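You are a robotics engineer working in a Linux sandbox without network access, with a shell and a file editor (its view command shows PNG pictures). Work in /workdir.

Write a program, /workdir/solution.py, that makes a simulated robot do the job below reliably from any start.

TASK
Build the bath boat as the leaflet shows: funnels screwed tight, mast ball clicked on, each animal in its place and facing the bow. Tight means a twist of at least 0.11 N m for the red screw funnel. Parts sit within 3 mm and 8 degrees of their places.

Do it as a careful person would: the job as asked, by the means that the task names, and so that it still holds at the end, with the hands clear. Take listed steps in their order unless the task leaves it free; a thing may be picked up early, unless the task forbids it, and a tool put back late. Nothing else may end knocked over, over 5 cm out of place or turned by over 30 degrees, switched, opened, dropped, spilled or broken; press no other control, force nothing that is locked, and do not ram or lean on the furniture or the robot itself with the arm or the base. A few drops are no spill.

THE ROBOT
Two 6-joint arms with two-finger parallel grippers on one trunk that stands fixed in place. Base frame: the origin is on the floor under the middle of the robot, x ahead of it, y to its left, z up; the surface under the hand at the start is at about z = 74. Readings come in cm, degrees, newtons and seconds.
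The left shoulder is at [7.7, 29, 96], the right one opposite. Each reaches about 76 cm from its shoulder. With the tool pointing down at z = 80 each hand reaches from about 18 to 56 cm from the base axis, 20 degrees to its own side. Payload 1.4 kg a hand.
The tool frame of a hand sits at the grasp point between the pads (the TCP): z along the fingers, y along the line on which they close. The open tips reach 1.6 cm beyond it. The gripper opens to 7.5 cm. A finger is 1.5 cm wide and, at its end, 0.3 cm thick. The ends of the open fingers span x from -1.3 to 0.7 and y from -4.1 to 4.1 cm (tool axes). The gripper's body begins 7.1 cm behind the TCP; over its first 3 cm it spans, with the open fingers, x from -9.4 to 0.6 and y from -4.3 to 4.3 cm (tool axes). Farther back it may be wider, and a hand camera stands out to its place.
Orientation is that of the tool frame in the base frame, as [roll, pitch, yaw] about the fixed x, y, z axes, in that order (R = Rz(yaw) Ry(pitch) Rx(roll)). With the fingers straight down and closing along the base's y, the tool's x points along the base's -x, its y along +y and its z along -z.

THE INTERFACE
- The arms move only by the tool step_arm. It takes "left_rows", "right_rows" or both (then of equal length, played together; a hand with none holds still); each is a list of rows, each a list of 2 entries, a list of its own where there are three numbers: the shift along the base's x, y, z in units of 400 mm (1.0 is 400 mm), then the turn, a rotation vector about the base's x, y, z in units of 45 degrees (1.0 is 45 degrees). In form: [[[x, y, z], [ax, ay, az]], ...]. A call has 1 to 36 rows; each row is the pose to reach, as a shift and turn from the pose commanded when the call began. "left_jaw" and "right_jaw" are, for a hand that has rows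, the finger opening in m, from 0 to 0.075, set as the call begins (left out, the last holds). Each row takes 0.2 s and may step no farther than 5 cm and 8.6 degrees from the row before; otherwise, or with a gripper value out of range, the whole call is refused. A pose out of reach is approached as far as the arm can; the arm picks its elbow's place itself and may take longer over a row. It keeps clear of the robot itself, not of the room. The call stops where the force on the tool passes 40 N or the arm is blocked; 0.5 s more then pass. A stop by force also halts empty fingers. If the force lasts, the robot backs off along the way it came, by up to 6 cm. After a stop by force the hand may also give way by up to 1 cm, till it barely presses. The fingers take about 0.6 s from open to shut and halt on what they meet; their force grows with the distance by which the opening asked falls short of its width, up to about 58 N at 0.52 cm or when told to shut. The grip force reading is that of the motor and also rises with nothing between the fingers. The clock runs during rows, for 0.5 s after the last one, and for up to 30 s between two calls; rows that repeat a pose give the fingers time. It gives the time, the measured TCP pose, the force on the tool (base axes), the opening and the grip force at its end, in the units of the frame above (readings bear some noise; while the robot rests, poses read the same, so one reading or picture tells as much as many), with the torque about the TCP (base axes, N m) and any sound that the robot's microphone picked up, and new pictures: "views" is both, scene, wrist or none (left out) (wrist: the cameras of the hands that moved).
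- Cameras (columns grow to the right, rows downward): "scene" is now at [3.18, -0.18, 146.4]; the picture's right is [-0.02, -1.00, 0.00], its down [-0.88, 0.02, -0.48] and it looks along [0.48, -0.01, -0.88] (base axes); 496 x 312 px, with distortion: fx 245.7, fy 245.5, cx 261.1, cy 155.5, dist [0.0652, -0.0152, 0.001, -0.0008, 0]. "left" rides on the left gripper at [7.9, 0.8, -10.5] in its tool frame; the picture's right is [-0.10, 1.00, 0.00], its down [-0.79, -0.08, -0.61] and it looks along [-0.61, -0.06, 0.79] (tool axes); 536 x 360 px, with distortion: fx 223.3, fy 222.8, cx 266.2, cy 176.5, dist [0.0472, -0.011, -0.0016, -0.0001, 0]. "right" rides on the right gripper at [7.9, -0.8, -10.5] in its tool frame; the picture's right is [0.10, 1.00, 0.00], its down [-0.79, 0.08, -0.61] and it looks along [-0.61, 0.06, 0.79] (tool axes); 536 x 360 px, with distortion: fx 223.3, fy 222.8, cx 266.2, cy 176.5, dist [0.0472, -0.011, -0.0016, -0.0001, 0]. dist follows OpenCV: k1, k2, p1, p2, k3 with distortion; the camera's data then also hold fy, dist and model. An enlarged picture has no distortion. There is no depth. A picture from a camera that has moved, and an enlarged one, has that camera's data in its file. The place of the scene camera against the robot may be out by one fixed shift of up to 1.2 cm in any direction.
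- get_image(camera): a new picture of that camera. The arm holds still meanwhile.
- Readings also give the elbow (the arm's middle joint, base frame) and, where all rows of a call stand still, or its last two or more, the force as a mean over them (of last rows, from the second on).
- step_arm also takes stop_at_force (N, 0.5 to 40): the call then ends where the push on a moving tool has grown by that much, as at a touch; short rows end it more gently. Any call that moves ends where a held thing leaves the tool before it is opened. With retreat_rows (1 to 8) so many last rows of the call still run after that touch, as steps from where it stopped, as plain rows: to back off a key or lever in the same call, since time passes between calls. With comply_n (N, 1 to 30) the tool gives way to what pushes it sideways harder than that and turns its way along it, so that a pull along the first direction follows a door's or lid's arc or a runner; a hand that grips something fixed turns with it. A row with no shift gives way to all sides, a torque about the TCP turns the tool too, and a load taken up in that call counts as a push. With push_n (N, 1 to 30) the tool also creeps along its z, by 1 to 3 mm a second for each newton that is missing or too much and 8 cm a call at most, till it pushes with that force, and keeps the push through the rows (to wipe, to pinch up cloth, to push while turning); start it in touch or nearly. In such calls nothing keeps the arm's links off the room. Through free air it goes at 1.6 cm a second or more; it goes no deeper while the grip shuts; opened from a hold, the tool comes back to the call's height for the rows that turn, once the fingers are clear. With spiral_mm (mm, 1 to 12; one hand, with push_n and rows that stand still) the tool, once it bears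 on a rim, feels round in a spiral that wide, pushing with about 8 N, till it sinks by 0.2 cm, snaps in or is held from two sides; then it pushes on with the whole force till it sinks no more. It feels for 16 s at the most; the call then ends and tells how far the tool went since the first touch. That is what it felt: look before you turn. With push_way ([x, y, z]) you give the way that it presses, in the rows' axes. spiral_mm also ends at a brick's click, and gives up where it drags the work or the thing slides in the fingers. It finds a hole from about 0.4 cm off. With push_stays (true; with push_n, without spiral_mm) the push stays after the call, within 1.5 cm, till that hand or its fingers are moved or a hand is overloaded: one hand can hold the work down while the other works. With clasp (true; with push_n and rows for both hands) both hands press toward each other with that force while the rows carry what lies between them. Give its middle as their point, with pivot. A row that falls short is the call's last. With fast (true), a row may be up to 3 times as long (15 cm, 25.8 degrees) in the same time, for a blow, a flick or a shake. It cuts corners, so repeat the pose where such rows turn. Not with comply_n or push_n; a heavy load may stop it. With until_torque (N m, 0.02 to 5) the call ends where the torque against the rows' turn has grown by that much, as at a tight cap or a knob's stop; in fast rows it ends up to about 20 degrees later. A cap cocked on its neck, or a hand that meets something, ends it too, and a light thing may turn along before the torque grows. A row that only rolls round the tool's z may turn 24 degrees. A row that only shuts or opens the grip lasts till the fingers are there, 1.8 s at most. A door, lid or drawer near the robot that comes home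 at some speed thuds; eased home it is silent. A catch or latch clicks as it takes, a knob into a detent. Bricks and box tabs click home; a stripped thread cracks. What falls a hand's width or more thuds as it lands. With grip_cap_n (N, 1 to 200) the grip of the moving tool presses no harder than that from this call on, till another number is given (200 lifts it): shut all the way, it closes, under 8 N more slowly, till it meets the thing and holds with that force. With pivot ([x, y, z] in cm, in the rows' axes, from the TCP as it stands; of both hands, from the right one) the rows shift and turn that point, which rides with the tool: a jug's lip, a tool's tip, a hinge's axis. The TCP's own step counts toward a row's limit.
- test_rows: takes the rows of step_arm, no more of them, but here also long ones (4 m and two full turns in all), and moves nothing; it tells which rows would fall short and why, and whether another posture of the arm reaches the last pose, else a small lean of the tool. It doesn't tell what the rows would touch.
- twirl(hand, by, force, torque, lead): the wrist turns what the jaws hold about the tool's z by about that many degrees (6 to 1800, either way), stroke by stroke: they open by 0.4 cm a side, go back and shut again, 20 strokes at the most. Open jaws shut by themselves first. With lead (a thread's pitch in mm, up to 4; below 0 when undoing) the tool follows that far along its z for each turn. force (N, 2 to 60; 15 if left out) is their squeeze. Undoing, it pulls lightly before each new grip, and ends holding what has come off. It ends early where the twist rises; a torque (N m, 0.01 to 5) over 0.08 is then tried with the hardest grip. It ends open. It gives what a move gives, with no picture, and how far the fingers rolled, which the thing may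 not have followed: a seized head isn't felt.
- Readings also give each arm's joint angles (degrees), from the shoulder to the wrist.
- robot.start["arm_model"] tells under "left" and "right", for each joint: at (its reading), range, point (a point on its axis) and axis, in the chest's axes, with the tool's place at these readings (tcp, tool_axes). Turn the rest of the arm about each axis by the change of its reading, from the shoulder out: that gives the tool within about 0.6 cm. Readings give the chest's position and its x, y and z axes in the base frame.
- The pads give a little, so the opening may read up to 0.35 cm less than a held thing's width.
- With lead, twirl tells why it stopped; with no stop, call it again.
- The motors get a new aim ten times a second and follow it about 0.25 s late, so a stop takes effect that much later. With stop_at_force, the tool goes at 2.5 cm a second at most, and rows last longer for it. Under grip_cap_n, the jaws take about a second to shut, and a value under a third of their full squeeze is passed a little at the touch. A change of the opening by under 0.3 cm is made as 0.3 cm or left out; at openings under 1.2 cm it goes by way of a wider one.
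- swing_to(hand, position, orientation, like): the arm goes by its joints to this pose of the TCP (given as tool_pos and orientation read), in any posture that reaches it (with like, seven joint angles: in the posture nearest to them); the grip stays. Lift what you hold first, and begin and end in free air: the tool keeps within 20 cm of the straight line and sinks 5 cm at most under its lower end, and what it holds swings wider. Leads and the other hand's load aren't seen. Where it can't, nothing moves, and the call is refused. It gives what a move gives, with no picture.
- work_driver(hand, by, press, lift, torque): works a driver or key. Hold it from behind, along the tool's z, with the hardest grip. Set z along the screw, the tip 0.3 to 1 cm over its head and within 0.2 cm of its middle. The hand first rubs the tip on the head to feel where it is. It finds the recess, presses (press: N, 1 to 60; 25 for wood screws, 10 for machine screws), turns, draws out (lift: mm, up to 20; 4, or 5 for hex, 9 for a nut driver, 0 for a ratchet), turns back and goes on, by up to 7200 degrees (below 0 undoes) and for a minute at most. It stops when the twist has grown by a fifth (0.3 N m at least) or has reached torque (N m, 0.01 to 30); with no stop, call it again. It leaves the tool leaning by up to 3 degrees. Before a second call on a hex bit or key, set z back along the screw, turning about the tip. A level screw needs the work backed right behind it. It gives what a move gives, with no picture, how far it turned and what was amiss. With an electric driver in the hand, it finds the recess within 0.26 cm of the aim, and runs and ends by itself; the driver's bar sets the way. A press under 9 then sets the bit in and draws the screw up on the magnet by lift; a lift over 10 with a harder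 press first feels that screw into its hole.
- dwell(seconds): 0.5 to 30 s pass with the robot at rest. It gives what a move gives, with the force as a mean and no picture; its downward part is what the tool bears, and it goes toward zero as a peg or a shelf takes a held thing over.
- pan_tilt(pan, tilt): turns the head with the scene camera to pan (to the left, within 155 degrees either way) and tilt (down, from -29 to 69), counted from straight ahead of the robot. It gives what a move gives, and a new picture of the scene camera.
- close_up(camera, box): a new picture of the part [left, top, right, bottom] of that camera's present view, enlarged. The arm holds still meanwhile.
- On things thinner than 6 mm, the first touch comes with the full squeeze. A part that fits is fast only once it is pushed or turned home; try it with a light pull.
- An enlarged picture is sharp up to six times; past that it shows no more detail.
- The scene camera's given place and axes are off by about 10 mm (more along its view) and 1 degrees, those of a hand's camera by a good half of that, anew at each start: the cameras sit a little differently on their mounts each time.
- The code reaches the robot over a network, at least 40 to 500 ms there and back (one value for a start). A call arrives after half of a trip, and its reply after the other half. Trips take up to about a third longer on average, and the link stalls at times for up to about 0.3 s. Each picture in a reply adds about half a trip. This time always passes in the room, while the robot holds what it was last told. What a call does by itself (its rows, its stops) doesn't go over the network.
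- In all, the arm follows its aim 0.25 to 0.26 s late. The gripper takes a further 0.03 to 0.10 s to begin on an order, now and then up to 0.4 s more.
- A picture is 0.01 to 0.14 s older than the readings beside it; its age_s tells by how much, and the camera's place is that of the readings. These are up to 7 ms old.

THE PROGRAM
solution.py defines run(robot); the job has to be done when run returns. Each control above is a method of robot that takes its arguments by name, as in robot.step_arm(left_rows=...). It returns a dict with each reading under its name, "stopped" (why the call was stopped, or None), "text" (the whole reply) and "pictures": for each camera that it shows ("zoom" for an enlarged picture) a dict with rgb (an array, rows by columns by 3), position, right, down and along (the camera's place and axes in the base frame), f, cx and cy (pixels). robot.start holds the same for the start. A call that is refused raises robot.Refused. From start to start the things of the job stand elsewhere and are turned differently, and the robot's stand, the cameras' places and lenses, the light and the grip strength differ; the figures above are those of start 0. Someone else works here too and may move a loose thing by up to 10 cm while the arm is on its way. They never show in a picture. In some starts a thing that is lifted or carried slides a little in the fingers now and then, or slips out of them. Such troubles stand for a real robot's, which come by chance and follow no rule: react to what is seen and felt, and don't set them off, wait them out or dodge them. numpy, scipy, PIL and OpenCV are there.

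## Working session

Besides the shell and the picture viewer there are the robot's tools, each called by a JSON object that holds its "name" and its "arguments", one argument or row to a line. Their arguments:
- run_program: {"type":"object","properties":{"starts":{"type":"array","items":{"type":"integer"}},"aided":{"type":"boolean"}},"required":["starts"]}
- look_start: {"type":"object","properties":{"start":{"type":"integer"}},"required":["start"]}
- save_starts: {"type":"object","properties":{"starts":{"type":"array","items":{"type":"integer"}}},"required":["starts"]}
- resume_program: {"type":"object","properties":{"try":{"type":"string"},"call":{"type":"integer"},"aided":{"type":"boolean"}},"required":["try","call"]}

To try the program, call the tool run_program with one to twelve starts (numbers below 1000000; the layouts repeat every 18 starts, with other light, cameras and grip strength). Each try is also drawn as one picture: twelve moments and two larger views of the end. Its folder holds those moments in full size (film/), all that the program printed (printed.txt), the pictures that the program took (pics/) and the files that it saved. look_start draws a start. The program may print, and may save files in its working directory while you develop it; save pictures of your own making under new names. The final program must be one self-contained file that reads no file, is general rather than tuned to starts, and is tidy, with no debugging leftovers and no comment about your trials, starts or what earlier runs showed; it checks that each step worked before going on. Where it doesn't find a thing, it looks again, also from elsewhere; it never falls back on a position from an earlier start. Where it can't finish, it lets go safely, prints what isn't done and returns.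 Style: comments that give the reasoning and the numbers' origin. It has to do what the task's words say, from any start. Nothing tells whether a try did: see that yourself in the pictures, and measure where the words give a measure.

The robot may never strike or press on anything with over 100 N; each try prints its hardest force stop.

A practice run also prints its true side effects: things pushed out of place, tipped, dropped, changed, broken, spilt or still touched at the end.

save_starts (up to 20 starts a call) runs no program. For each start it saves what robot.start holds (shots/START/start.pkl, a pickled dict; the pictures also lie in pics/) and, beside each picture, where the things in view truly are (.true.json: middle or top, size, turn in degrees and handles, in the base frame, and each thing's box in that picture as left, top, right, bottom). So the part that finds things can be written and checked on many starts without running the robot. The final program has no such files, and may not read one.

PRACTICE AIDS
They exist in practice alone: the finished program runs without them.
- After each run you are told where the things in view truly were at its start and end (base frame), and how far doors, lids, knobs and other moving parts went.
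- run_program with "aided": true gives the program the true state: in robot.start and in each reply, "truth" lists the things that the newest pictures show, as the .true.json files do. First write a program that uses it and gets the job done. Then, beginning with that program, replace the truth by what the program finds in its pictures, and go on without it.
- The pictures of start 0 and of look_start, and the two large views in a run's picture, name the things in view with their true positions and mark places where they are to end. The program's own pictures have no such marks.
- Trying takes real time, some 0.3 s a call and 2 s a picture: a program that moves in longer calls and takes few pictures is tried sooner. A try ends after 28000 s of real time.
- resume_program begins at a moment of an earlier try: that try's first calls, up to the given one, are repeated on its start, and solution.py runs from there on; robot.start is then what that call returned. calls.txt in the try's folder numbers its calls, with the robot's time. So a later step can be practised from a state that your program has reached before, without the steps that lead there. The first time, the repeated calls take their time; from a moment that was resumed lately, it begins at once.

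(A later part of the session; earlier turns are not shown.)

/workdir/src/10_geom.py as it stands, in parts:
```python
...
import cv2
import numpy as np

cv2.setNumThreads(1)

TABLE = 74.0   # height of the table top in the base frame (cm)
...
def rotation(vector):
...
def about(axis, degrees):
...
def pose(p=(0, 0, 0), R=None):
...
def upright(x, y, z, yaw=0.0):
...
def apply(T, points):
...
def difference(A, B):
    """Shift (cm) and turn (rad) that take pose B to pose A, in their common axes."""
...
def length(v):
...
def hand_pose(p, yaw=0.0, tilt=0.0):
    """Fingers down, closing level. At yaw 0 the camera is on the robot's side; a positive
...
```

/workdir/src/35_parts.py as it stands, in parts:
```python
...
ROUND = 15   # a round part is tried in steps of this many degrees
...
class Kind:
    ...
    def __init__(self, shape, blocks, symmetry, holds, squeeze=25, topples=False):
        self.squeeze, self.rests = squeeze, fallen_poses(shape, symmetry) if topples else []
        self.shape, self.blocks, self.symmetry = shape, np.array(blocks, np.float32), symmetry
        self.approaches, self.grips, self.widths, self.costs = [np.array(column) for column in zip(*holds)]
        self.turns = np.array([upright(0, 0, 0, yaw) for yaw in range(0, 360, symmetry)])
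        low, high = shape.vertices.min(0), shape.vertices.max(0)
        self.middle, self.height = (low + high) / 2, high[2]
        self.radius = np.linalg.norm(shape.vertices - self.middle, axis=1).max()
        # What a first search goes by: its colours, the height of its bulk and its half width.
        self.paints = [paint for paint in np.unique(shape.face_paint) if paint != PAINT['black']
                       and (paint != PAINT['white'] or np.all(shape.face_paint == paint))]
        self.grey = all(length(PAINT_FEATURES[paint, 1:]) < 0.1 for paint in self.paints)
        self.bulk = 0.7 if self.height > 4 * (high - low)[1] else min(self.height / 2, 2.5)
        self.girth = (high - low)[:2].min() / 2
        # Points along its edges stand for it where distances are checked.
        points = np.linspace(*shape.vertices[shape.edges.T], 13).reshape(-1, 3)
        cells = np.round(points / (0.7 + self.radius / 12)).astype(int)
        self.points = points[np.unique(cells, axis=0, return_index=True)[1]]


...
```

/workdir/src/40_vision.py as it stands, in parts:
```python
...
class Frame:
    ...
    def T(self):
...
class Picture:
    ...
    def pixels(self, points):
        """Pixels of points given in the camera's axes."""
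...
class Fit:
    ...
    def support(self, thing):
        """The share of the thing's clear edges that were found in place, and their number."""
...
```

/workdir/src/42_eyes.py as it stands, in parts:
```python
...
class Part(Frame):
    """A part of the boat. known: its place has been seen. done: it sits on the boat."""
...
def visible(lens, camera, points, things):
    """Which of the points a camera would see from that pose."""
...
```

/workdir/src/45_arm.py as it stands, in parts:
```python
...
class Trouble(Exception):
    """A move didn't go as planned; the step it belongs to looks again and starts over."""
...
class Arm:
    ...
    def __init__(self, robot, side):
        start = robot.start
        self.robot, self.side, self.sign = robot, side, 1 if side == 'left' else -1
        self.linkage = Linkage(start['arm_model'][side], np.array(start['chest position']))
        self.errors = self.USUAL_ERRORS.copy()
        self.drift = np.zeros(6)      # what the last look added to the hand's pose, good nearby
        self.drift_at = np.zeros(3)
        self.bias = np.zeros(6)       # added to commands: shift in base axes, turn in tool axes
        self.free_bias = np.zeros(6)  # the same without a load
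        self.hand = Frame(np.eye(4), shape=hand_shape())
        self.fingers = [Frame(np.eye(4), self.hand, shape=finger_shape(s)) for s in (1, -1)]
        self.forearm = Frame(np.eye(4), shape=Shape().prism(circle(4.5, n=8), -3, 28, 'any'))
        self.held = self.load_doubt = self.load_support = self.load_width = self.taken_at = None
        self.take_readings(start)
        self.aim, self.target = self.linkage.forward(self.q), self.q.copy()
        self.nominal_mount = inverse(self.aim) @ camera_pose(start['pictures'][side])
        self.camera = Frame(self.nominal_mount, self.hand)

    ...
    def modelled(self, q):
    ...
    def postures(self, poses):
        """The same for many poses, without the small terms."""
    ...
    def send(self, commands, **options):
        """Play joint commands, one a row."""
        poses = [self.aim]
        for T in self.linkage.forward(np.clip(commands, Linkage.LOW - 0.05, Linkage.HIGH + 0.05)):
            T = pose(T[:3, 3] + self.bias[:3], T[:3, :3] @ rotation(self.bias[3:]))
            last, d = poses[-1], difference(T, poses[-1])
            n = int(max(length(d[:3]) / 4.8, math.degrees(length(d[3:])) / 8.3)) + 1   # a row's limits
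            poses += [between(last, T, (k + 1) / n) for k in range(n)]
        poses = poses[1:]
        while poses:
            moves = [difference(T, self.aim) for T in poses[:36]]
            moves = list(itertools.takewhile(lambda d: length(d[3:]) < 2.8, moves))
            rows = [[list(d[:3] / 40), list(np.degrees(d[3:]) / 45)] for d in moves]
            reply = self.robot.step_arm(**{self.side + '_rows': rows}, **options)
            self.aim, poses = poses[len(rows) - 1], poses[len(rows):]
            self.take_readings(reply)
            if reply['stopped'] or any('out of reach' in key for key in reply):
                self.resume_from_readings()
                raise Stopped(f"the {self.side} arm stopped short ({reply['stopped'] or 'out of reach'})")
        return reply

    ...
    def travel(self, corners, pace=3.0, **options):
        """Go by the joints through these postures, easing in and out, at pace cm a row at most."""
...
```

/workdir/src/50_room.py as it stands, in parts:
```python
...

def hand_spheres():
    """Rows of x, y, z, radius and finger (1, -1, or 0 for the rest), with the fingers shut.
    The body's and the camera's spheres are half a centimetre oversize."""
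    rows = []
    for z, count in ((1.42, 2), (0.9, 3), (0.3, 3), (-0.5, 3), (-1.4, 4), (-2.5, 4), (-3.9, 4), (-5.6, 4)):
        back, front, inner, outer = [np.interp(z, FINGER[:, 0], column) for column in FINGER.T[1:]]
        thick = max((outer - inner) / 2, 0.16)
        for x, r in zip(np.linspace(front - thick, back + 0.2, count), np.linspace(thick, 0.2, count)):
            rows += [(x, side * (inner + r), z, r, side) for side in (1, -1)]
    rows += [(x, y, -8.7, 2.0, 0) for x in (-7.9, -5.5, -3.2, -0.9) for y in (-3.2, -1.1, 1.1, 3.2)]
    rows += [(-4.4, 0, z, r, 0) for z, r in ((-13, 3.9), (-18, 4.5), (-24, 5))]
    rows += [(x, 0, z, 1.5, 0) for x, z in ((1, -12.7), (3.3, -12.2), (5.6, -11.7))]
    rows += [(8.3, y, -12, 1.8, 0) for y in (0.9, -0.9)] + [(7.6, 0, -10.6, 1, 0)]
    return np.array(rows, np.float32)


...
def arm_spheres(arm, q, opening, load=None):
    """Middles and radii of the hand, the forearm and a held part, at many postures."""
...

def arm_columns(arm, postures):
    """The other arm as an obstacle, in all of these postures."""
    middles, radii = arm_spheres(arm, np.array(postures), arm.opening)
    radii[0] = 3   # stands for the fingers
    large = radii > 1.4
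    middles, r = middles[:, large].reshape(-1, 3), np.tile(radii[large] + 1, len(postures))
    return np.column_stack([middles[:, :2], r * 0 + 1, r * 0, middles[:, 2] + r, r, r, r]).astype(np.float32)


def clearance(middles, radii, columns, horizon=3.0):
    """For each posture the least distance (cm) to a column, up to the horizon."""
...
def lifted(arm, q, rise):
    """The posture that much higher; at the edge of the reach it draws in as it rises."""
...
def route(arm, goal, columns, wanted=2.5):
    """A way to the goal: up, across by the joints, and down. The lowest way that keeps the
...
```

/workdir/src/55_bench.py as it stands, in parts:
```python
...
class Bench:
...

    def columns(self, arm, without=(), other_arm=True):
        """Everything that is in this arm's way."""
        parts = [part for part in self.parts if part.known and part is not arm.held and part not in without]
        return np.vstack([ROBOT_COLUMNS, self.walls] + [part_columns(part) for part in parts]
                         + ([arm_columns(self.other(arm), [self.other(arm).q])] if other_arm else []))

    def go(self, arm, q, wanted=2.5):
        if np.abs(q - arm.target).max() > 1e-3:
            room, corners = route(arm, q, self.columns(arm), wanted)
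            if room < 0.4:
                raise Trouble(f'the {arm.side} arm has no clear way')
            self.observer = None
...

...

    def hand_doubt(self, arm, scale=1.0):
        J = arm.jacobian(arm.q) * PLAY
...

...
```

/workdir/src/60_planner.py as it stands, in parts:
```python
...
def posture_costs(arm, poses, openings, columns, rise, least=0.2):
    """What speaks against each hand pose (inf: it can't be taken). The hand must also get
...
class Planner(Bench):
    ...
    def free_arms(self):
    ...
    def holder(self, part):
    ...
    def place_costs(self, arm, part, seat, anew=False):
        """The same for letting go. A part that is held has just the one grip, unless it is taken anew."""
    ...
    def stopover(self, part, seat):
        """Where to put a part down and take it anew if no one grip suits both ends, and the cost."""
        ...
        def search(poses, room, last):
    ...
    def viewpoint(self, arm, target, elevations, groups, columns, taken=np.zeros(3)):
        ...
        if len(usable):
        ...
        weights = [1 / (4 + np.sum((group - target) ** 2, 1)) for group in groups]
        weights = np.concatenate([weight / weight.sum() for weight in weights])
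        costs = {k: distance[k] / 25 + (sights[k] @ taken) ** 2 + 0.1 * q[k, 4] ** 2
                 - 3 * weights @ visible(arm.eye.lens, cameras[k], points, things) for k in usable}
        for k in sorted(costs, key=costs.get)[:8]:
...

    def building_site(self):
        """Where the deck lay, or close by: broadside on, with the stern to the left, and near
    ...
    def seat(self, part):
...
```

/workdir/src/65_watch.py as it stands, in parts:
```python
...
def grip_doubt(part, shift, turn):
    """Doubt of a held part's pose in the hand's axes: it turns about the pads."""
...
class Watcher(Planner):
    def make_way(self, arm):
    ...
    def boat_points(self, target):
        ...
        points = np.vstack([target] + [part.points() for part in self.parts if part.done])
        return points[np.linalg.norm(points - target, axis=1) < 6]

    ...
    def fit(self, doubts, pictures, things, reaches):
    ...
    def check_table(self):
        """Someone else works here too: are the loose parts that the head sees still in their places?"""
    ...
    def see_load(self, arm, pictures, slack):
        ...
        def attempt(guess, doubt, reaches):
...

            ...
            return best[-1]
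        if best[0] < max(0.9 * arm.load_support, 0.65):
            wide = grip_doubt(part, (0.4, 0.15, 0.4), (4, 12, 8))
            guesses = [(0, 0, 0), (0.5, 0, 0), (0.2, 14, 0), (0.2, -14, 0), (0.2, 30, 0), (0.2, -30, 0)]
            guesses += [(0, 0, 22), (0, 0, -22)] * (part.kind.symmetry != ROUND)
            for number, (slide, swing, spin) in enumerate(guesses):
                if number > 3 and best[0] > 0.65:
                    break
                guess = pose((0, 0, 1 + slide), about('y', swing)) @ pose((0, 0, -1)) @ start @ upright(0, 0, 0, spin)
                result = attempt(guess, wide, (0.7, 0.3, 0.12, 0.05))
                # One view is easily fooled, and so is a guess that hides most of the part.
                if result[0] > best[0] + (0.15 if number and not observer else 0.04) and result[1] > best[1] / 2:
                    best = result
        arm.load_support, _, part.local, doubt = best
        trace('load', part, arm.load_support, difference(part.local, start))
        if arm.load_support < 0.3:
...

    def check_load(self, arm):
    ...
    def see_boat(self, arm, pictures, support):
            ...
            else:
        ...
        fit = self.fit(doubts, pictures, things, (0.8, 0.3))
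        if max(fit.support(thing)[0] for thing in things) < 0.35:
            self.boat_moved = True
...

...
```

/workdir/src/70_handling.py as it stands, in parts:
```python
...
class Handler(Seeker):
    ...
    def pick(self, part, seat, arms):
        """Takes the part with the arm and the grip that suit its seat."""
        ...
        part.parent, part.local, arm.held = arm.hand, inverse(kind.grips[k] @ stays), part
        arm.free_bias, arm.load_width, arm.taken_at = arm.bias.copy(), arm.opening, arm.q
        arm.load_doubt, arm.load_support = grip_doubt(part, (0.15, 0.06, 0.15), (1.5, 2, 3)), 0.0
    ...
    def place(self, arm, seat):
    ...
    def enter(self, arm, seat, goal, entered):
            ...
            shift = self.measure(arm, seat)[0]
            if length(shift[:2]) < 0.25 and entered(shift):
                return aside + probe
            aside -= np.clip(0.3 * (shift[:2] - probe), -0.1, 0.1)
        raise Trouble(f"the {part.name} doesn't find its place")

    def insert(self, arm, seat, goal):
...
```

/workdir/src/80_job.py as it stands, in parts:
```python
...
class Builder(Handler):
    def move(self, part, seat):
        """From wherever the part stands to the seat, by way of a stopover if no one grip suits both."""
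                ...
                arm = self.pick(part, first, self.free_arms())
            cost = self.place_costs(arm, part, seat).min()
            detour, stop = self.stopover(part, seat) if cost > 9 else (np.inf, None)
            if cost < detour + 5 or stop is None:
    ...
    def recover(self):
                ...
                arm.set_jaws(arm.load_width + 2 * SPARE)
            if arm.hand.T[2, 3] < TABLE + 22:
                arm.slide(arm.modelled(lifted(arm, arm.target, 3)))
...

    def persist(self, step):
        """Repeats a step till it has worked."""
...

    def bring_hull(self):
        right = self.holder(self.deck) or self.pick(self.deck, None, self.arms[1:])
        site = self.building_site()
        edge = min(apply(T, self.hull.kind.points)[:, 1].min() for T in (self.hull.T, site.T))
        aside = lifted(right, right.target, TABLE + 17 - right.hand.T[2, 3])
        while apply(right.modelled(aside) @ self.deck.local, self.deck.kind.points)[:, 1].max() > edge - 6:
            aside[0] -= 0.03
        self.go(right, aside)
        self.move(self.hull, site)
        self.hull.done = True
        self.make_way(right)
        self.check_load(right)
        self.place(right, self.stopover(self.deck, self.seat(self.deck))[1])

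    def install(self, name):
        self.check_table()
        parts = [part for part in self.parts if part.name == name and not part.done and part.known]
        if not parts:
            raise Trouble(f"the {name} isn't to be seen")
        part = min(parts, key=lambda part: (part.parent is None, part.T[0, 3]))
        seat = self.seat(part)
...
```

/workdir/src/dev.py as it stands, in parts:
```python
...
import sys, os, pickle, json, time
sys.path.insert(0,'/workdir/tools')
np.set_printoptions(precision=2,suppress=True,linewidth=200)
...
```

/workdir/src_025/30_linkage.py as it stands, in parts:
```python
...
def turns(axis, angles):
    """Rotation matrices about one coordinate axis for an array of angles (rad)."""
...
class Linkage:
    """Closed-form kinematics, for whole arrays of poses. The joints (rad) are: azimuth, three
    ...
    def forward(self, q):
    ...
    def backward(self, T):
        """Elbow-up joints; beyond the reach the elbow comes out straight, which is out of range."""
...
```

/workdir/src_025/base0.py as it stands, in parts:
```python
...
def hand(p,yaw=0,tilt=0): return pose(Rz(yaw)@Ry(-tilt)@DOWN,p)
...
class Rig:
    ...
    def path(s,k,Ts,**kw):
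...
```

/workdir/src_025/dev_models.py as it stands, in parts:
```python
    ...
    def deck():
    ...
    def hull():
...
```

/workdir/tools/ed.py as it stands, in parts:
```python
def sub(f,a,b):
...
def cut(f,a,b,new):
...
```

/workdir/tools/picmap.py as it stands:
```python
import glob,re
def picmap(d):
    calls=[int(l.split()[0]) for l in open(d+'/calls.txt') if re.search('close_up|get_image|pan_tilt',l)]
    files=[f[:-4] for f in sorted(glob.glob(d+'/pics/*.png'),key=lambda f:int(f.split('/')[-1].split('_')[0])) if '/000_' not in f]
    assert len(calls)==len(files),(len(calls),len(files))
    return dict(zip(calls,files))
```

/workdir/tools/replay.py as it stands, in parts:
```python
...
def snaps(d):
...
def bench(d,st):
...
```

View /workdir/runs/027_start25/film.png

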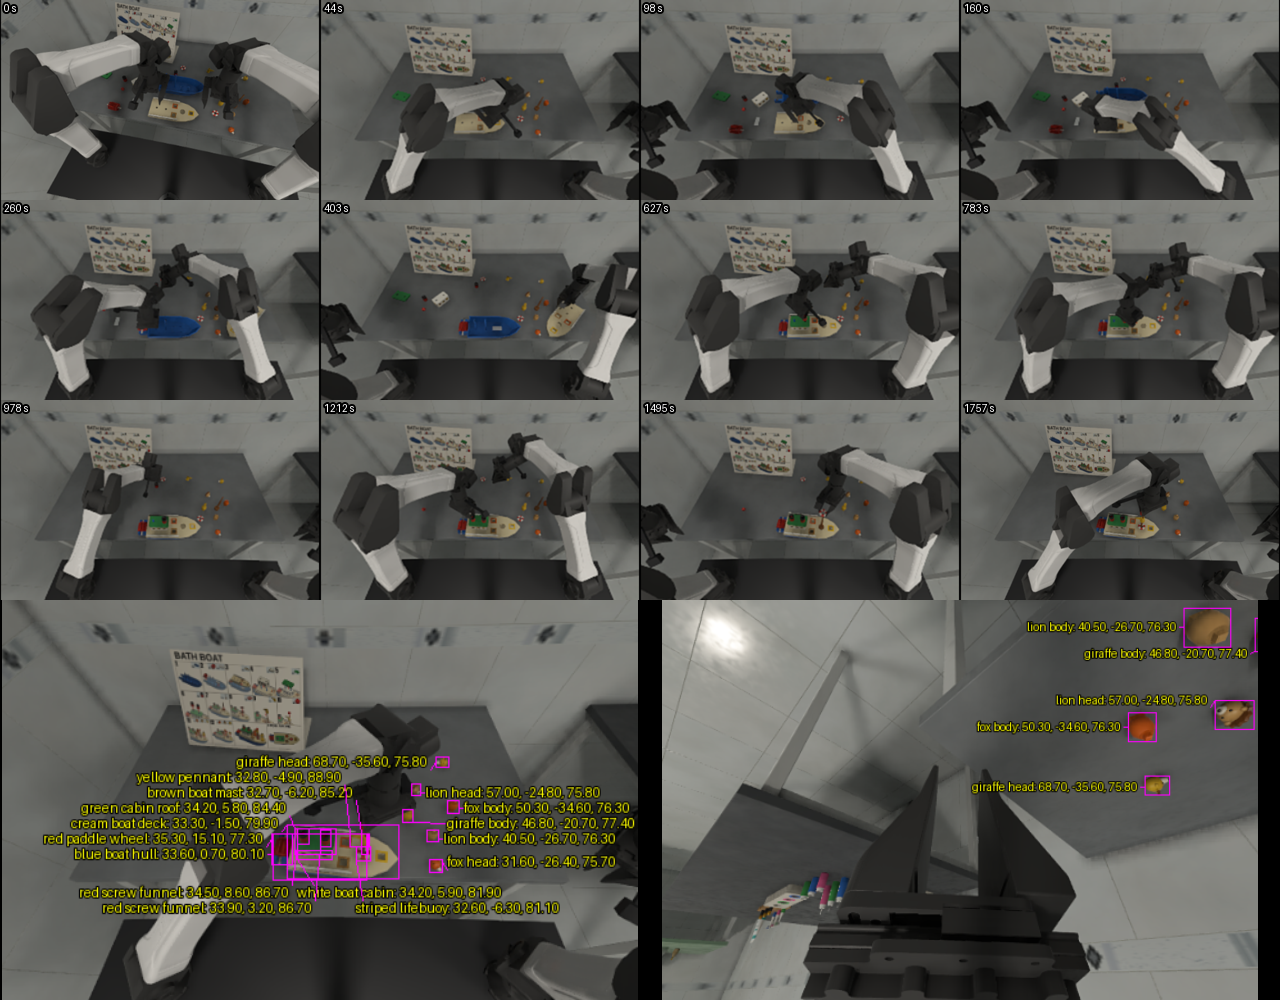

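```bash
cd /workdir; python - <<'E'
import sys; sys.path.insert(0,'tools')
from picmap import picmap
import cv2,numpy as np
m=picmap('/workdir/runs/027_start25')
ims=[cv2.imread(m[n]+'.png') for n in (901,902,907,910,911,912) if n in m]
h=max(i.shape[0] for i in ims); ims=[np.pad(i,((0,h-i.shape[0]),(0,536-i.shape[1]),(0,0))) for i in ims]
ims+= [ims[0]*0]*(6-len(ims))
cv2.imwrite('pics/b.png',np.vstack([np.hstack(ims[:3]),np.hstack(ims[3:6])]))
E
cat > tools/t33.py <<'E'
from replay import *
d='/workdir/runs/027_start25'
S=snaps(d)
st=[s for s in S if s['what']=='refind' and 900<s['n']<910][0]
B,args,kw=bench(d,st)
p=args[1]; print(p.T[:3,3])
for name in ('buoy','ball','funnel','fox head','fox body','pennant','ballast','roof','mast','giraffe body','wheel','cabin'):
    k=B.kinds[name]; out=[]
    for r in np.arange(66,82,.5):
        q=Part(name,k); q.local=upright(6+r,-30,74,0); arm=B.arms[1]
        c=(k.costs+posture_costs(arm,q.T@k.turns[:,None]@k.approaches,np.minimum(k.widths+2*SPARE,7.5),ROBOT_COLUMNS,0)).min()
        if c<np.inf: out=(r,c)
    print(name,out)
E
cd tools; python t33.py; cat ../src/42_eyes.py
```

```text
[72.15  4.39 74.  ]
buoy (np.float64(72.0), np.float64(4.481680005550804))
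ball (np.float64(72.0), np.float64(5.035472398958142))
funnel (np.float64(73.0), np.float64(5.901982211386459))
fox head (np.float64(72.0), np.float64(5.639561178877138))
fox body (np.float64(74.5), np.float64(9.258210086023139))
pennant (np.float64(73.0), np.float64(5.488301239924266))
ballast (np.float64(72.0), np.float64(5.2371336719016135))
roof (np.float64(72.0), np.float64(4.481680005550804))
mast (np.float64(74.0), np.float64(6.411412794804074))
giraffe body (np.float64(74.5), np.float64(9.105626526069386))
wheel (np.float64(74.0), np.float64(4.807697456443522))
cabin (np.float64(73.0), np.float64(5.797945391319013))
class Eye:
    """One of the three cameras; frame is where it truly is."""

    def __init__(self, robot, name, frame, data):
        self.robot, self.name, self.frame = robot, name, frame
        self.balance = colour_balance(data['rgb'])
        self.lens = Picture(data, frame, self.balance)
        self.k1, self.k2 = data['dist'][:2] if data.get('dist') is not None else (0, 0)

    def whole(self):
        return Picture(self.robot.get_image(camera=self.name)['pictures'][self.name], self.frame, self.balance)

    def zoom(self, points, margin=0.5):
        """An enlarged picture of the points and of margin (cm) around them."""
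        lens = self.lens
        X = apply(inverse(self.frame.T), points)
        ideal = np.clip(lens.pixels(X) - lens.centre, -1.5 * lens.f, 1.5 * lens.f)
        r2 = np.sum(ideal ** 2, 1, keepdims=True) / lens.f ** 2
        pixels = np.clip(lens.centre + ideal * (1 + self.k1 * r2 + self.k2 * r2 ** 2), 0, lens.size)
        pad = margin * lens.f / max(np.median(X[:, 2]), 5)
        low, high = pixels.min(0) - pad, pixels.max(0) + pad
        size = lens.size * np.clip(((high - low) / lens.size).max(), 1 / 6, 1)   # sharp up to six times
        corner = np.clip((low + high - size) / 2, 0, lens.size - size)
        box = [round(float(v), 1) for v in (*corner, *(corner + size))]
        return Picture(self.robot.close_up(camera=self.name, box=box)['pictures']['zoom'], self.frame, self.balance)


class Part(Frame):
    """A part of the boat. known: its place has been seen. done: it sits on the boat."""

    def __init__(self, name, kind):
        super().__init__(np.eye(4), shape=kind.shape)
        self.name, self.kind, self.known, self.done = name, kind, False, False
        self.home = None   # its seat on its support
        self.share = 0.0   # how well the head last saw its colours where it stands

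    def attach(self, parent):
        self.local, self.parent = self.T if parent is None else inverse(parent.T) @ self.T, parent

    def points(self):
        return apply(self.T, self.kind.points)


def on_table(shift, turn):
    """The doubt of something that stands flat on the table."""
    return spread((shift, shift, 0.01), (0.05, 0.05, turn))


def colour_share(picture, thing, others):
    """How much of what should be seen of the thing has its colours and stands out from the ground."""
    outline = picture.project(apply(thing.T, thing.shape.vertices))
    axes = np.linspace(np.maximum(outline.min(0) - 4, 0), np.minimum(outline.max(0) + 4, picture.size - 1), 28).T
    grid = np.stack(np.meshgrid(*axes), -1).reshape(-1, 2)
    index, depth, paint, owner = cast(picture, [thing] + [other for other in others if other is not thing], grid)
    paints = nearest_paint(len(grid), index, depth, np.where(owner == 0, paint, PAINT['any']))
    ground = paints == PAINT['table']
    seen = ~ground & (paints != PAINT['any'])
    if seen.sum() < 8:
        return 0.0
    features = colour_features(picture.colours(grid[None])[0])
    match = paint_match(features[seen], paints[seen])
    if ground.sum() > 8:
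        match *= np.clip(np.linalg.norm(features[seen] - np.median(features[ground], 0), axis=1) / 0.15, 0, 1)
    return float(match.mean())


def standing(T):
    return lean_of(T) < 20


def recognise(picture, part, others, radius, turn=180, camera_doubts=None, starts=None):
    """Seeks a loose part within radius (cm) and turn (degrees) of where it is thought to be, or
    of each of the starts. Leaves it at the best place and gives that place's merit, 0 to 1."""
    kind = part.kind
    step = 5 if kind.radius > 10 else 10 if kind.radius > 2.7 else 20
    best, results, tried = (0.0, {part: part.local}), [], []
    for part.local in starts or [part.local]:
        half = min(turn, kind.symmetry / 2 if standing(part.T) else 180)
        yaws = np.arange(-half, half + 1, step) if half > ROUND / 2 else [0]
        results += seek(picture, part, others, radius, yaws, max(0.12, kind.radius / 35))
    for score, T in sorted(results, key=lambda result: -result[0]):
        if len(tried) == (8 if starts else 3) or tried and score < 0.75 * tried[0][0]:
            break
        if all(length(difference(T @ same, other)[3:]) > math.radians(2 * step) for _, other in tried for same in kind.turns):
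            tried.append((score, T))
            part.local, reach = T, max(0.25, kind.radius / 18)
            doubt = on_table(1, 0.01 if kind.symmetry == ROUND else 10)
            if not standing(T):
                doubt = about_point(spread((1, 1, 0.1), (6, 6, 10)), -T[:3, :3] @ kind.middle)
            doubts = {part: doubt, **(camera_doubts or {})}
            fit = Fit(doubts, [([picture], [part], others)], (reach, reach / 2.5), 90)
            support, count = fit.support(part)
            merit = support * min(1, count / 30) * math.sqrt(colour_share(picture, part, others))
            merit *= 1 if standing(T) else 0.9   # some look the same either way up
            best = max(best, (merit, {frame: frame.local for frame in doubts}), key=lambda entry: entry[0])
            fit.undo()
    for frame, local in best[1].items():
        frame.local = local
    return best[0]


def square_up(picture, part, others):
    """From above, only the faint edges of its square peg tell how an animal's body is turned.
    They stand out from the grain once the steps are summed along each edge."""
    start, shape, scores = part.local, part.shape, {}
    straight = shape.sharp & (np.linalg.norm(np.diff(shape.vertices[shape.edges], axis=1)[:, 0], axis=1) > 0.6)
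    shifts = np.stack(np.meshgrid(*[np.arange(-4, 5)] * 2), -1).reshape(-1, 1, 2)
    for yaw in range(-45, 45, 3):
        part.local = start @ upright(0, 0, 0, yaw)
        outline = Outline(picture, part, [part] + [other for other in others if other is not part])
        members = outline.edge[:, None] == np.flatnonzero(straight)
        a, b = [np.log(picture.colours(outline.found + shifts + side * outline.normal).sum(-1) + 24) for side in (1.5, -1.5)]
        counts = members.sum(0)
        scores[yaw] = (np.tanh(np.abs((a - b) @ members) / (counts + 3) / 0.15) @ counts).max() / (counts.sum() + 40)
    part.local = start @ upright(0, 0, 0, max(scores, key=scores.get))


def visible(lens, camera, points, things):
    """Which of the points a camera would see from that pose."""
    picture, X = copy.copy(lens), apply(inverse(camera), points)
    picture.frame = Frame(camera)
    index, depth, _, _ = cast(picture, things, picture.pixels(X))
    return ~np.isin(np.arange(len(X)), index[depth < X[index, 2] - 0.3])


class Plan:
    """The table from straight above, put together from pictures; rows run along x."""

    CELL, NEAR, FAR, SIDE = 0.25, 16, 88, 64

    def __init__(self, pictures):
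        self.picture = pictures[0]
        x, y = np.meshgrid(np.arange(self.NEAR, self.FAR, self.CELL), np.arange(-self.SIDE, self.SIDE, self.CELL),
                           indexing='ij')
        self.points = np.stack([x, y, np.full(x.shape, TABLE + 1)], -1)
        self.rgb, self.seen = np.zeros(x.shape + (3,), np.float32), np.zeros(x.shape, bool)
        for picture in pictures:
            pixels = picture.project(self.points)
            inside = ((pixels > 1) & (pixels < picture.size - 2)).all(-1)
            self.rgb[inside] = picture.colours(pixels)[inside]
            self.seen |= inside
        self.table = np.median(self.rgb[self.seen], 0)
        self.features = colour_features(self.rgb)
        change = self.features - colour_features(self.table)
        self.lightness, self.chroma = change[..., 0], np.hypot(change[..., 1], change[..., 2])

    def disc(self, radius):
        return cv2.getStructuringElement(cv2.MORPH_ELLIPSE, (2 * int(radius / self.CELL) + 1,) * 2)

    def cover(self, things):
        """The cells that these things hide, or that no picture shows."""
        mask = np.zeros(self.seen.shape, np.uint8)
        for thing in things:
            pixels = self.picture.project(apply(thing.T, thing.shape.vertices))
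            cells = (self.picture.on_plane(pixels, TABLE + 1)[:, 1::-1] - (-self.SIDE, self.NEAR)) / self.CELL
            cv2.fillConvexPoly(mask, cv2.convexHull(np.clip(cells, -5000, 5000).astype(np.int32)), 1)
        return (cv2.dilate(mask, self.disc(0.5)) > 0) | ~self.seen

    def closed(self, mask, radius):
        return cv2.morphologyEx(mask.astype(np.uint8), cv2.MORPH_CLOSE, self.disc(radius))

    def foreign(self, things):
        """Cells that are plainly not table; darker ones may be shadows."""
        return self.closed(((self.lightness > 0.13) | (self.chroma > 0.08)) & ~self.cover(things), 1)

    def beyond(self, things):
        """The leaflet and the floor: foreign patches far wider than any loose part."""
        return cv2.morphologyEx(self.foreign(things), cv2.MORPH_OPEN, self.disc(7))

    def patches(self, mask, least):
        """Middles and inner radii of the patches whose inner radius is at least that (cm)."""
        depth = cv2.GaussianBlur(cv2.distanceTransform(mask, cv2.DIST_L2, 5) * self.CELL, (0, 0), 4 * least)
        peaks = np.argwhere((depth > least) & (depth == cv2.dilate(depth, self.disc(1))))
        found = []
        for cell in sorted(map(tuple, peaks), key=lambda cell: -depth[cell]):
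            if all(length(self.points[cell] - point) > 1.3 * size + 1 for point, size in found):
                found.append((self.points[cell], depth[cell]))
        return found

    def spots(self, things, kinds):
        """For each patch that none of the things explains, the kinds whose size and colours it has."""
        free = ~self.cover(things)
        coloured = (self.chroma > 0.11) & free
        if min(kind.radius for kind in kinds) > 10:
            searches = [(self.closed(coloured, 1.3), 2.5, kinds)]
        else:
            free &= self.beyond(things) == 0
            plain = np.where(free & ~coloured, self.lightness, 0)
            ground = cv2.medianBlur((plain * 200 + 128).clip(0, 255).astype(np.uint8), 55) / 200 - 0.64
            pale = free & ~coloured & (plain > ground + 0.075) & (ground < 0.08)
            searches = [(self.closed(coloured & free, 0.8), 0.33, [kind for kind in kinds if not kind.grey]),
                        (self.closed(pale, 0.8), 0.5, [kind for kind in kinds if kind.grey])]
        for mask, least, sought in searches:
            for spot, size in self.patches(mask, least):
                near = self.features[np.linalg.norm(self.points - spot, axis=-1) < max(size, 0.8)]
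                yield spot, [kind for kind in sought if 0.3 * kind.girth < size < 1.6 * kind.girth + 0.4 and np.mean(
                    np.max([paint_match(near, paint) for paint in kind.paints], 0) > 0.4) > 0.3]

    def walls(self, things):
        """The leaflet as a row of upright blocks, 30 cm high; floor beside the table is none."""
        mask = self.foreign(things) & cv2.dilate(self.beyond(things), self.disc(5))
        blocks = []
        for first in range(0, mask.shape[1], 12):
            rows = np.flatnonzero(mask[:, first:first + 12].sum(1) > 3)
            if len(rows) and self.points[rows[0], first, 0] > 45:
                x, y = self.points[rows[0], first, :2]
                blocks.append((x + 10, y + 1.5, 1, 0, TABLE + 30, 10.5, 1.5, 0))
        return np.array(blocks, np.float32).reshape(-1, 8)


def survey(eye, parts, scenery):
    """Finds the parts whose places aren't known, the two large ones first. Gives the plan."""
    plan = Plan([eye.zoom([(x, y, TABLE) for x in (Plan.NEAR, Plan.FAR) for y in (-2 * side, side * Plan.SIDE)])
                 for side in (1, -1)])
    for large in (True, False):
        wanted = [part for part in parts if not part.known and (part.kind.radius > 10) == large]
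        others = scenery + [part for part in parts if part.known]
        candidates = []
        sample = {part.kind: part for part in wanted}
        for spot, kinds in plan.spots(others, list(sample)) if wanted else []:
            picture = eye.zoom([spot], 22 if large else 11) if kinds else None
            for kind in kinds:
                part = sample[kind]
                at = picture.on_plane(picture.project(spot), TABLE + kind.bulk)
                part.parent, part.local = None, upright(at[0], at[1], TABLE)
                merit = recognise(picture, part, others, 1.5 + kind.radius / 3)
                candidates.append((merit, part.name, part.local, colour_share(picture, part, others)))
        taken = []
        for merit, name, T, share in sorted(candidates, key=lambda candidate: -candidate[0]):
            part = next((part for part in wanted if part.name == name and not part.known), None)
            if part and merit > 0.4 and all(length(T[:3, 3] - other.T[:3, 3]) > other.kind.girth + 1 for other in taken):
                part.local, part.known, part.share = T, True, share
                taken.append(part)
        trace('survey', candidates, parts, plan)
    return plan
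```

View /workdir/pics/b.png

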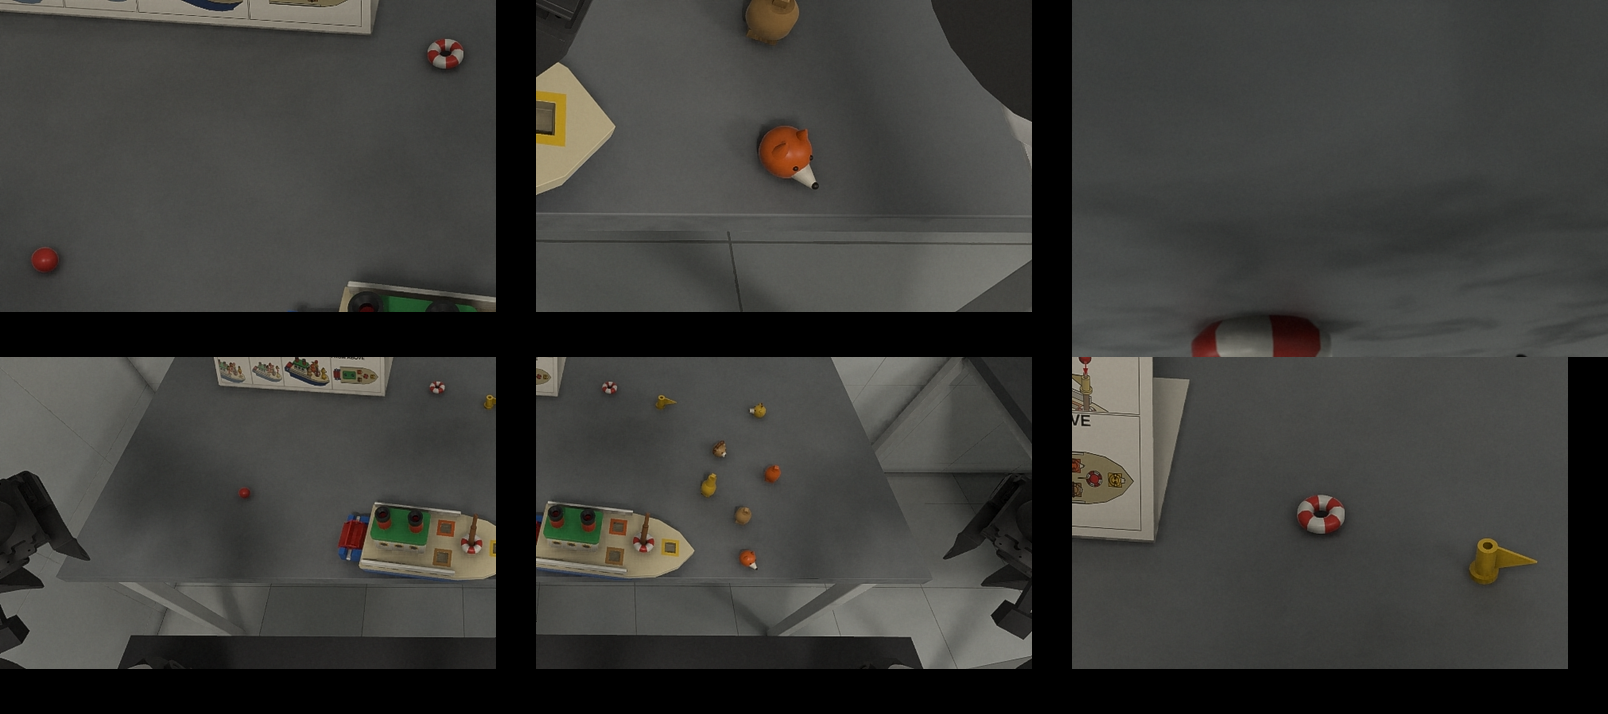

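```bash
cd /workdir; cat tools/ed.py; cat > /tmp/e1.py <<'E'
import sys; sys.path.insert(0,'/workdir/tools')
from ed import *
# footprint points
sub('35_parts.py','''        # Points along its edges stand for it where distances are checked.
        points = np.linspace(*shape.vertices[shape.edges.T], 13).reshape(-1, 3)
        cells = np.round(points / (0.7 + self.radius / 12)).astype(int)
        self.points = points[np.unique(cells, axis=0, return_index=True)[1]]''',
'''        # Points along its edges and across a wide underside stand for it where distances are checked.
        points = np.linspace(*shape.vertices[shape.edges.T], 13).reshape(-1, 3)
        cells = np.round(points / (0.7 + self.radius / 12)).astype(int)
        self.points = np.vstack([points[np.unique(cells, axis=0, return_index=True)[1]]] + [
            (x + u, y + v, bottom) for x, y, bottom, _, long, wide, _ in blocks
            for u in np.arange(2.3 - long, long - 1.5, 2.3) for v in np.arange(2.3 - wide, wide - 1.5, 2.3)])''')
# arm margin
sub('50_room.py','''def arm_columns(arm, postures):
    """The other arm as an obstacle, in all of these postures."""''','''def arm_columns(arm, postures, berth=BERTH):
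    """The other arm as an obstacle, in all of these postures."""''')
sub('50_room.py','np.tile(radii[large] + 1, len(postures))','np.tile(radii[large] + berth, len(postures))')
sub('50_room.py','''

def hand_spheres():''','''# The robot stops its arms up to 6 cm before these spheres would meet, so they get that much more.
BERTH = 4.0


def hand_spheres():''')
sub('55_bench.py','''    def columns(self, arm, without=(), other_arm=True):''','''    def columns(self, arm, without=(), other_arm=True, berth=BERTH):''')
sub('55_bench.py','''[self.other(arm).q])] if other_arm''','''[self.other(arm).q], berth)] if other_arm''')
cut('55_bench.py','    def go(self','    def hand_doubt','''    def room(self, arm, columns):
        return clearance(*arm_spheres(arm, arm.target[None], arm.opening, arm.held), columns)[0]

    def go(self, arm, q, wanted=2.5):
        if np.abs(q - arm.target).max() < 1e-3:
            return
        for berth in (BERTH, 0):   # arms that are close already can't keep the full berth
            room, corners = route(arm, q, self.columns(arm, berth=berth), wanted)
            if room > 0.4:
                self.observer = None
                return arm.travel(corners, 2.2 if arm.held else 3.2)
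        raise Trouble(f'the {arm.side} arm has no clear way')

    def park(self, arm):
        """Beside the table's near corner, where the arm hides nothing."""
        other = self.other(arm)
        if self.room(arm, arm_columns(other, [other.q])) < 1.5:   # first straight away from the other arm
            self.go(arm, arm.target + (0.15 * arm.sign, 0, 0, 0, 0, 0))
        self.go(arm, arm.linkage.backward(hand_pose((22, 46 * arm.sign, 98), 45 * arm.sign, 15)))

''')
# commands stay within the joints' ranges
sub('45_arm.py','''        for T in self.linkage.forward(np.clip(commands, Linkage.LOW - 0.05, Linkage.HIGH + 0.05)):
            T = pose(T[:3, 3] + self.bias[:3], T[:3, :3] @ rotation(self.bias[3:]))
''','''        for T in self.linkage.forward(np.array(commands)):
            q = self.linkage.backward(pose(T[:3, 3] + self.bias[:3], T[:3, :3] @ rotation(self.bias[3:])))
            T = self.linkage.forward(np.clip(q, Linkage.LOW - 0.05, Linkage.HIGH + 0.05))
''')
sub('45_arm.py','''        self.held = self.load_doubt''','''        self.fumbles = 0              # how often the held part has failed to find its place
        self.held = self.load_doubt''')
# slips
cut('65_watch.py','        if best[0] < max(0.9 * arm.load_support','        arm.load_support, _, part.local, doubt = best','''        if best[0] < max(0.9 * arm.load_support, 0.65):
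            wide, record = grip_doubt(part, (0.4, 0.15, 0.4), (4, 12, 8)), best[0]
            guesses = [(0, 0, 0), (0.5, 0, 0), (0.2, 14, 0), (0.2, -14, 0), (0.2, 30, 0), (0.2, -30, 0)]
            guesses += [(0, 0, 22), (0, 0, -22)] * (part.kind.symmetry != ROUND)
            for number, (slide, swing, spin) in enumerate(guesses):
                if number > 3 and best[0] > 0.6:
                    break
                guess = pose((0, 0, 1 + slide), about('y', swing)) @ pose((0, 0, -1)) @ start @ upright(0, 0, 0, spin)
                result = attempt(guess, wide, (0.7, 0.3, 0.12, 0.05))
                # A wrong pose may fit up to 0.15 better by chance; a true slip gains far more.
                score = result[0] - 0.05 - min(length(difference(result[2], start)[3:]), 0.13)
                if score > record and result[1] > best[1] / 2:
                    best, record = result, score
''')
sub('65_watch.py','''        if max(fit.support(thing)[0] for thing in things) < 0.35:''','''        if max([support for support, count in map(fit.support, things) if count > 40], default=1) < 0.35:''')
sub('65_watch.py','''        return points[np.linalg.norm(points - target, axis=1) < 6]''','''        return points[np.linalg.norm(points - target, axis=1) < (6 if self.deck.done else 12)]''')
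sub('60_planner.py','''        weights = np.concatenate([weight / weight.sum() for weight in weights])
        costs = {k: distance[k] / 25 + (sights[k] @ taken) ** 2 + 0.1 * q[k, 4] ** 2
                 - 3 * weights @ visible(arm.eye.lens, cameras[k], points, things) for k in usable}''',
'''        weights = block_diag(*[weight / weight.sum() for weight in weights])
        costs = {k: distance[k] / 25 + (sights[k] @ taken) ** 2 + 0.1 * q[k, 4] ** 2
                 - 4 * np.sqrt(weights @ visible(arm.eye.lens, cameras[k], points, things)).sum() for k in usable}''')
sub('10_geom.py','import numpy as np\n','import numpy as np\nfrom scipy.linalg import block_diag\n')
sub('42_eyes.py','''    return ~np.isin(np.arange(len(X)), index[depth < X[index, 2] - 0.3])''',
'''    inside = ((picture.pixels(X) > 0) & (picture.pixels(X) < picture.size)).all(1)
    return inside & ~np.isin(np.arange(len(X)), index[depth < X[index, 2] - 0.3])''')
sub('70_handling.py','''            if length(shift[:2]) < 0.25 and entered(shift):''','''            if length(shift[:2]) < 0.4 and entered(shift):''')
sub('70_handling.py','''        raise Trouble(f"the {part.name} doesn't find its place")''','''        arm.fumbles += 1
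        raise Trouble(f"the {part.name} doesn't find its place")''')
sub('70_handling.py','''        arm.free_bias, arm.load_width, arm.taken_at = arm.bias.copy(), arm.opening, arm.q''','''        arm.free_bias, arm.load_width, arm.taken_at, arm.fumbles = arm.bias.copy(), arm.opening, arm.q, 0''')
sub('80_job.py','''            cost = self.place_costs(arm, part, seat).min()
''','''            cost = self.place_costs(arm, part, seat).min() + 6 * arm.fumbles ** 2
''')
cut('80_job.py','            if arm.hand.T[2, 3] < TABLE + 22','    def persist','''        lost = self.boat_moved or not all(part.known for part in self.parts)
        for arm in sorted(self.arms, key=lambda arm: (arm.held is not None, -arm.hand.T[2, 3])):
            if self.room(arm, self.columns(arm, other_arm=False)) < 1.5:
                arm.slide(arm.modelled(lifted(arm, arm.target, 3)))
            if lost or arm.held is None:
                self.park(arm)
        if lost:
            self.search()

''')
cut('80_job.py','    def bring_hull','    def install','''    def bring_hull(self):
        """The deck lies where the boat is best built. One hand holds it aside while the other
        brings the hull there; then it is put down wherever there is room."""
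        if not self.hull.done:
            right = self.holder(self.deck) or self.pick(self.deck, None, self.arms[1:])
            site = self.building_site()
            edge = min(apply(T, self.hull.kind.points)[:, 1].min() for T in (self.hull.T, site.T))
            aside = lifted(right, right.target, TABLE + 17 - right.hand.T[2, 3])
            while apply(right.modelled(aside) @ self.deck.local, self.deck.kind.points)[:, 1].max() > edge - 6:
                aside[0] -= 0.03
            self.go(right, aside)
            self.move(self.hull, site)
            self.hull.done = True
        right = self.holder(self.deck)
        if right is not None:
            self.make_way(right)
            self.check_load(right)
            self.place(right, self.stopover(self.deck, self.seat(self.deck))[1])

''')
sub('80_job.py','''        self.check_table()
''','''        if len(self.free_arms()) == 2:
            self.check_table()
''')
E
python /tmp/e1.py; cat tools/t22.py | head -40; sed -n 25,34p runs/027_start21/log.txt | cut -c1-200; cat runs/027_start20/log.txt | cut -c1-300 | head -5
```

```text
def sub(f,a,b):
    f='/workdir/src/'+f; s=open(f).read(); assert s.count(a)>=1,(f,a); open(f,'w').write(s.replace(a,b))
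def cut(f,a,b,new):
    f='/workdir/src/'+f; s=open(f).read(); i=s.index(a); k=s.index(b,i) if b else len(s); open(f,'w').write(s[:i]+new+s[k:])
# offline: grips and observers over the whole job
from lib import *
import lib
lib.trace=lambda *a:0
class R: pass
for n in map(int,sys.argv[1:]):
    R.start=pickle.load(open(f'shots/{n}/start.pkl','rb')); B=Builder(R); t0=time.time()
    for k,T in map(true_pose,truth(n)):
        p=next((p for p in B.parts if p.name==k and not p.known),None)
        if p: p.local=T; p.known=True
    def park():
        for a in B.arms: a.q=a.target=a.linkage.backward(hand_pose((22,46*a.sign,98),45*a.sign,15)); a.update_frames()
    park()
    B.first_seen=[B.deck.T]; B.front=min(p.points()[:,0].min() for p in B.parts if p.known); site=B.building_site(); print(n,'site %s %.0f'%(site.T[:2,3].round(),yaw_of(site.T)))
    B.hull.local=site.T; B.hull.done=True; B.deck.known=False
    for k in ORDER:
        p=next(p for p in B.parts if p.name==k and not p.done); seat=B.seat(p); kind=p.kind; park()
        o=[(B.place_costs(a,p,seat)+kind.costs) for a in B.arms]; i=int(np.argmin([c.min() for c in o])); arm=B.arms[i]; t,g=np.unravel_index(o[i].argmin(),o[i].shape)
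        direct=B.best_grip(p,seat,B.arms)[0] if p.known else -1
        p.known=True; arm.held=p; p.parent=arm.hand; p.local=inverse(kind.turns[t]@kind.grips[g]); arm.opening=kind.widths[g]
        goal=lambda h,yaw=0: seat.T@upright(0,0,h,yaw)@inverse(p.local)
        arm.q=arm.target=arm.posture(goal(seat.entry+1)); arm.update_frames()
        ends=[arm.posture(goal(0,-a)) for a in range(0,SWEEP*(k=='funnel')+1,30)]; other=B.other(arm); target=apply(raised(seat.T,seat.entry),seat.point)
        cols=np.vstack([B.columns(other),arm_columns(arm,ends[:1]+[lifted(arm,q,max(9,seat.entry+3)) for q in ends])]); t1=time.time()
        c,q=B.viewpoint(other,target,(15,45),[p.points(),B.boat_points(target)],cols,unit(target-arm.camera.T[:3,3]))
        s=''
        if q is not None: d=target-(other.modelled(q)@other.camera.local)[:3,3]; s='q %s dist %.0f elev %.0f cross %.0f'%(np.degrees(q).round().astype(int),length(d),-np.degrees(np.arcsin(unit(d)[2])),np.degrees(np.arccos(unit(d)@unit(target-arm.camera.T[:3,3]))))
        print('  %-13s %-5s place %.1f (other %.1f) direct %.1f tilt %3.0f yaw %4.0f | obs %.1f %s %.1fs'%(k,arm.side,o[i].min(),o[1-i].min(),direct,np.degrees(np.arcsin(-arm.hand.T[2,0])),wrapped(yaw_of(arm.hand.T)+180),c,s,time.time()-t1))
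        arm.held=None; p.local=seat.local; p.parent=seat.support; p.known=p.done=True
 139  228 load deck 0.84 [ 0.01  0.01 -0.01] [0.1 0.  0. ]
 145  236 confirm deck [-0.12 -0.14 -0.  ] 0.02 0.17 0.85
 145  236 CHECKPOINT 2 call 145
 145  236 ===== 2 wheel
 147  236 share buoy 0.17 was 0.78
 147  236 TROUBLE something has been moved
 151  247 survey []  MISSING ['buoy']
 152  247 survey [('buoy', array([ 72.5, -45.6]))]  MISSING []
 159  262 refind wheel 0.86 [0.13 0.14 0.  ] [ 0.  -0.  -0.7] 0.00
 163  271 grip wheel left 8.50 tilt 30.00 miss [ 0.16  0.08 -0.19] width 5.00 4.93 [-16.  76.  23.  72. -26. 105.]
   0    0 ===== 0 setup
   7    9 survey [('hull', array([52.2, -9.4])), ('deck', array([35.2, -6.4]))] hull 0.32; deck 0.52 MISSING ['hull', 'wheel', 'ballast', 'cabin', 'roof', 'funnel', 'mast', 'buoy', 'pennant', 'ball', 'fox body', 'fox head', 'lion body', 'lion head', 'giraffe body', 'giraffe head', 'funnel', 'buoy']
  35    9 survey [] wheel 0.58; cabin 0.53; lion head 0.60; giraffe body 0.69; giraffe head 0.58; funnel 0.70; buoy 0.60 MISSING ['hull']
  35    9 FAILED setup the hull or the deck isn't to be seen
  35    9 Traceback (most recent call last):
```

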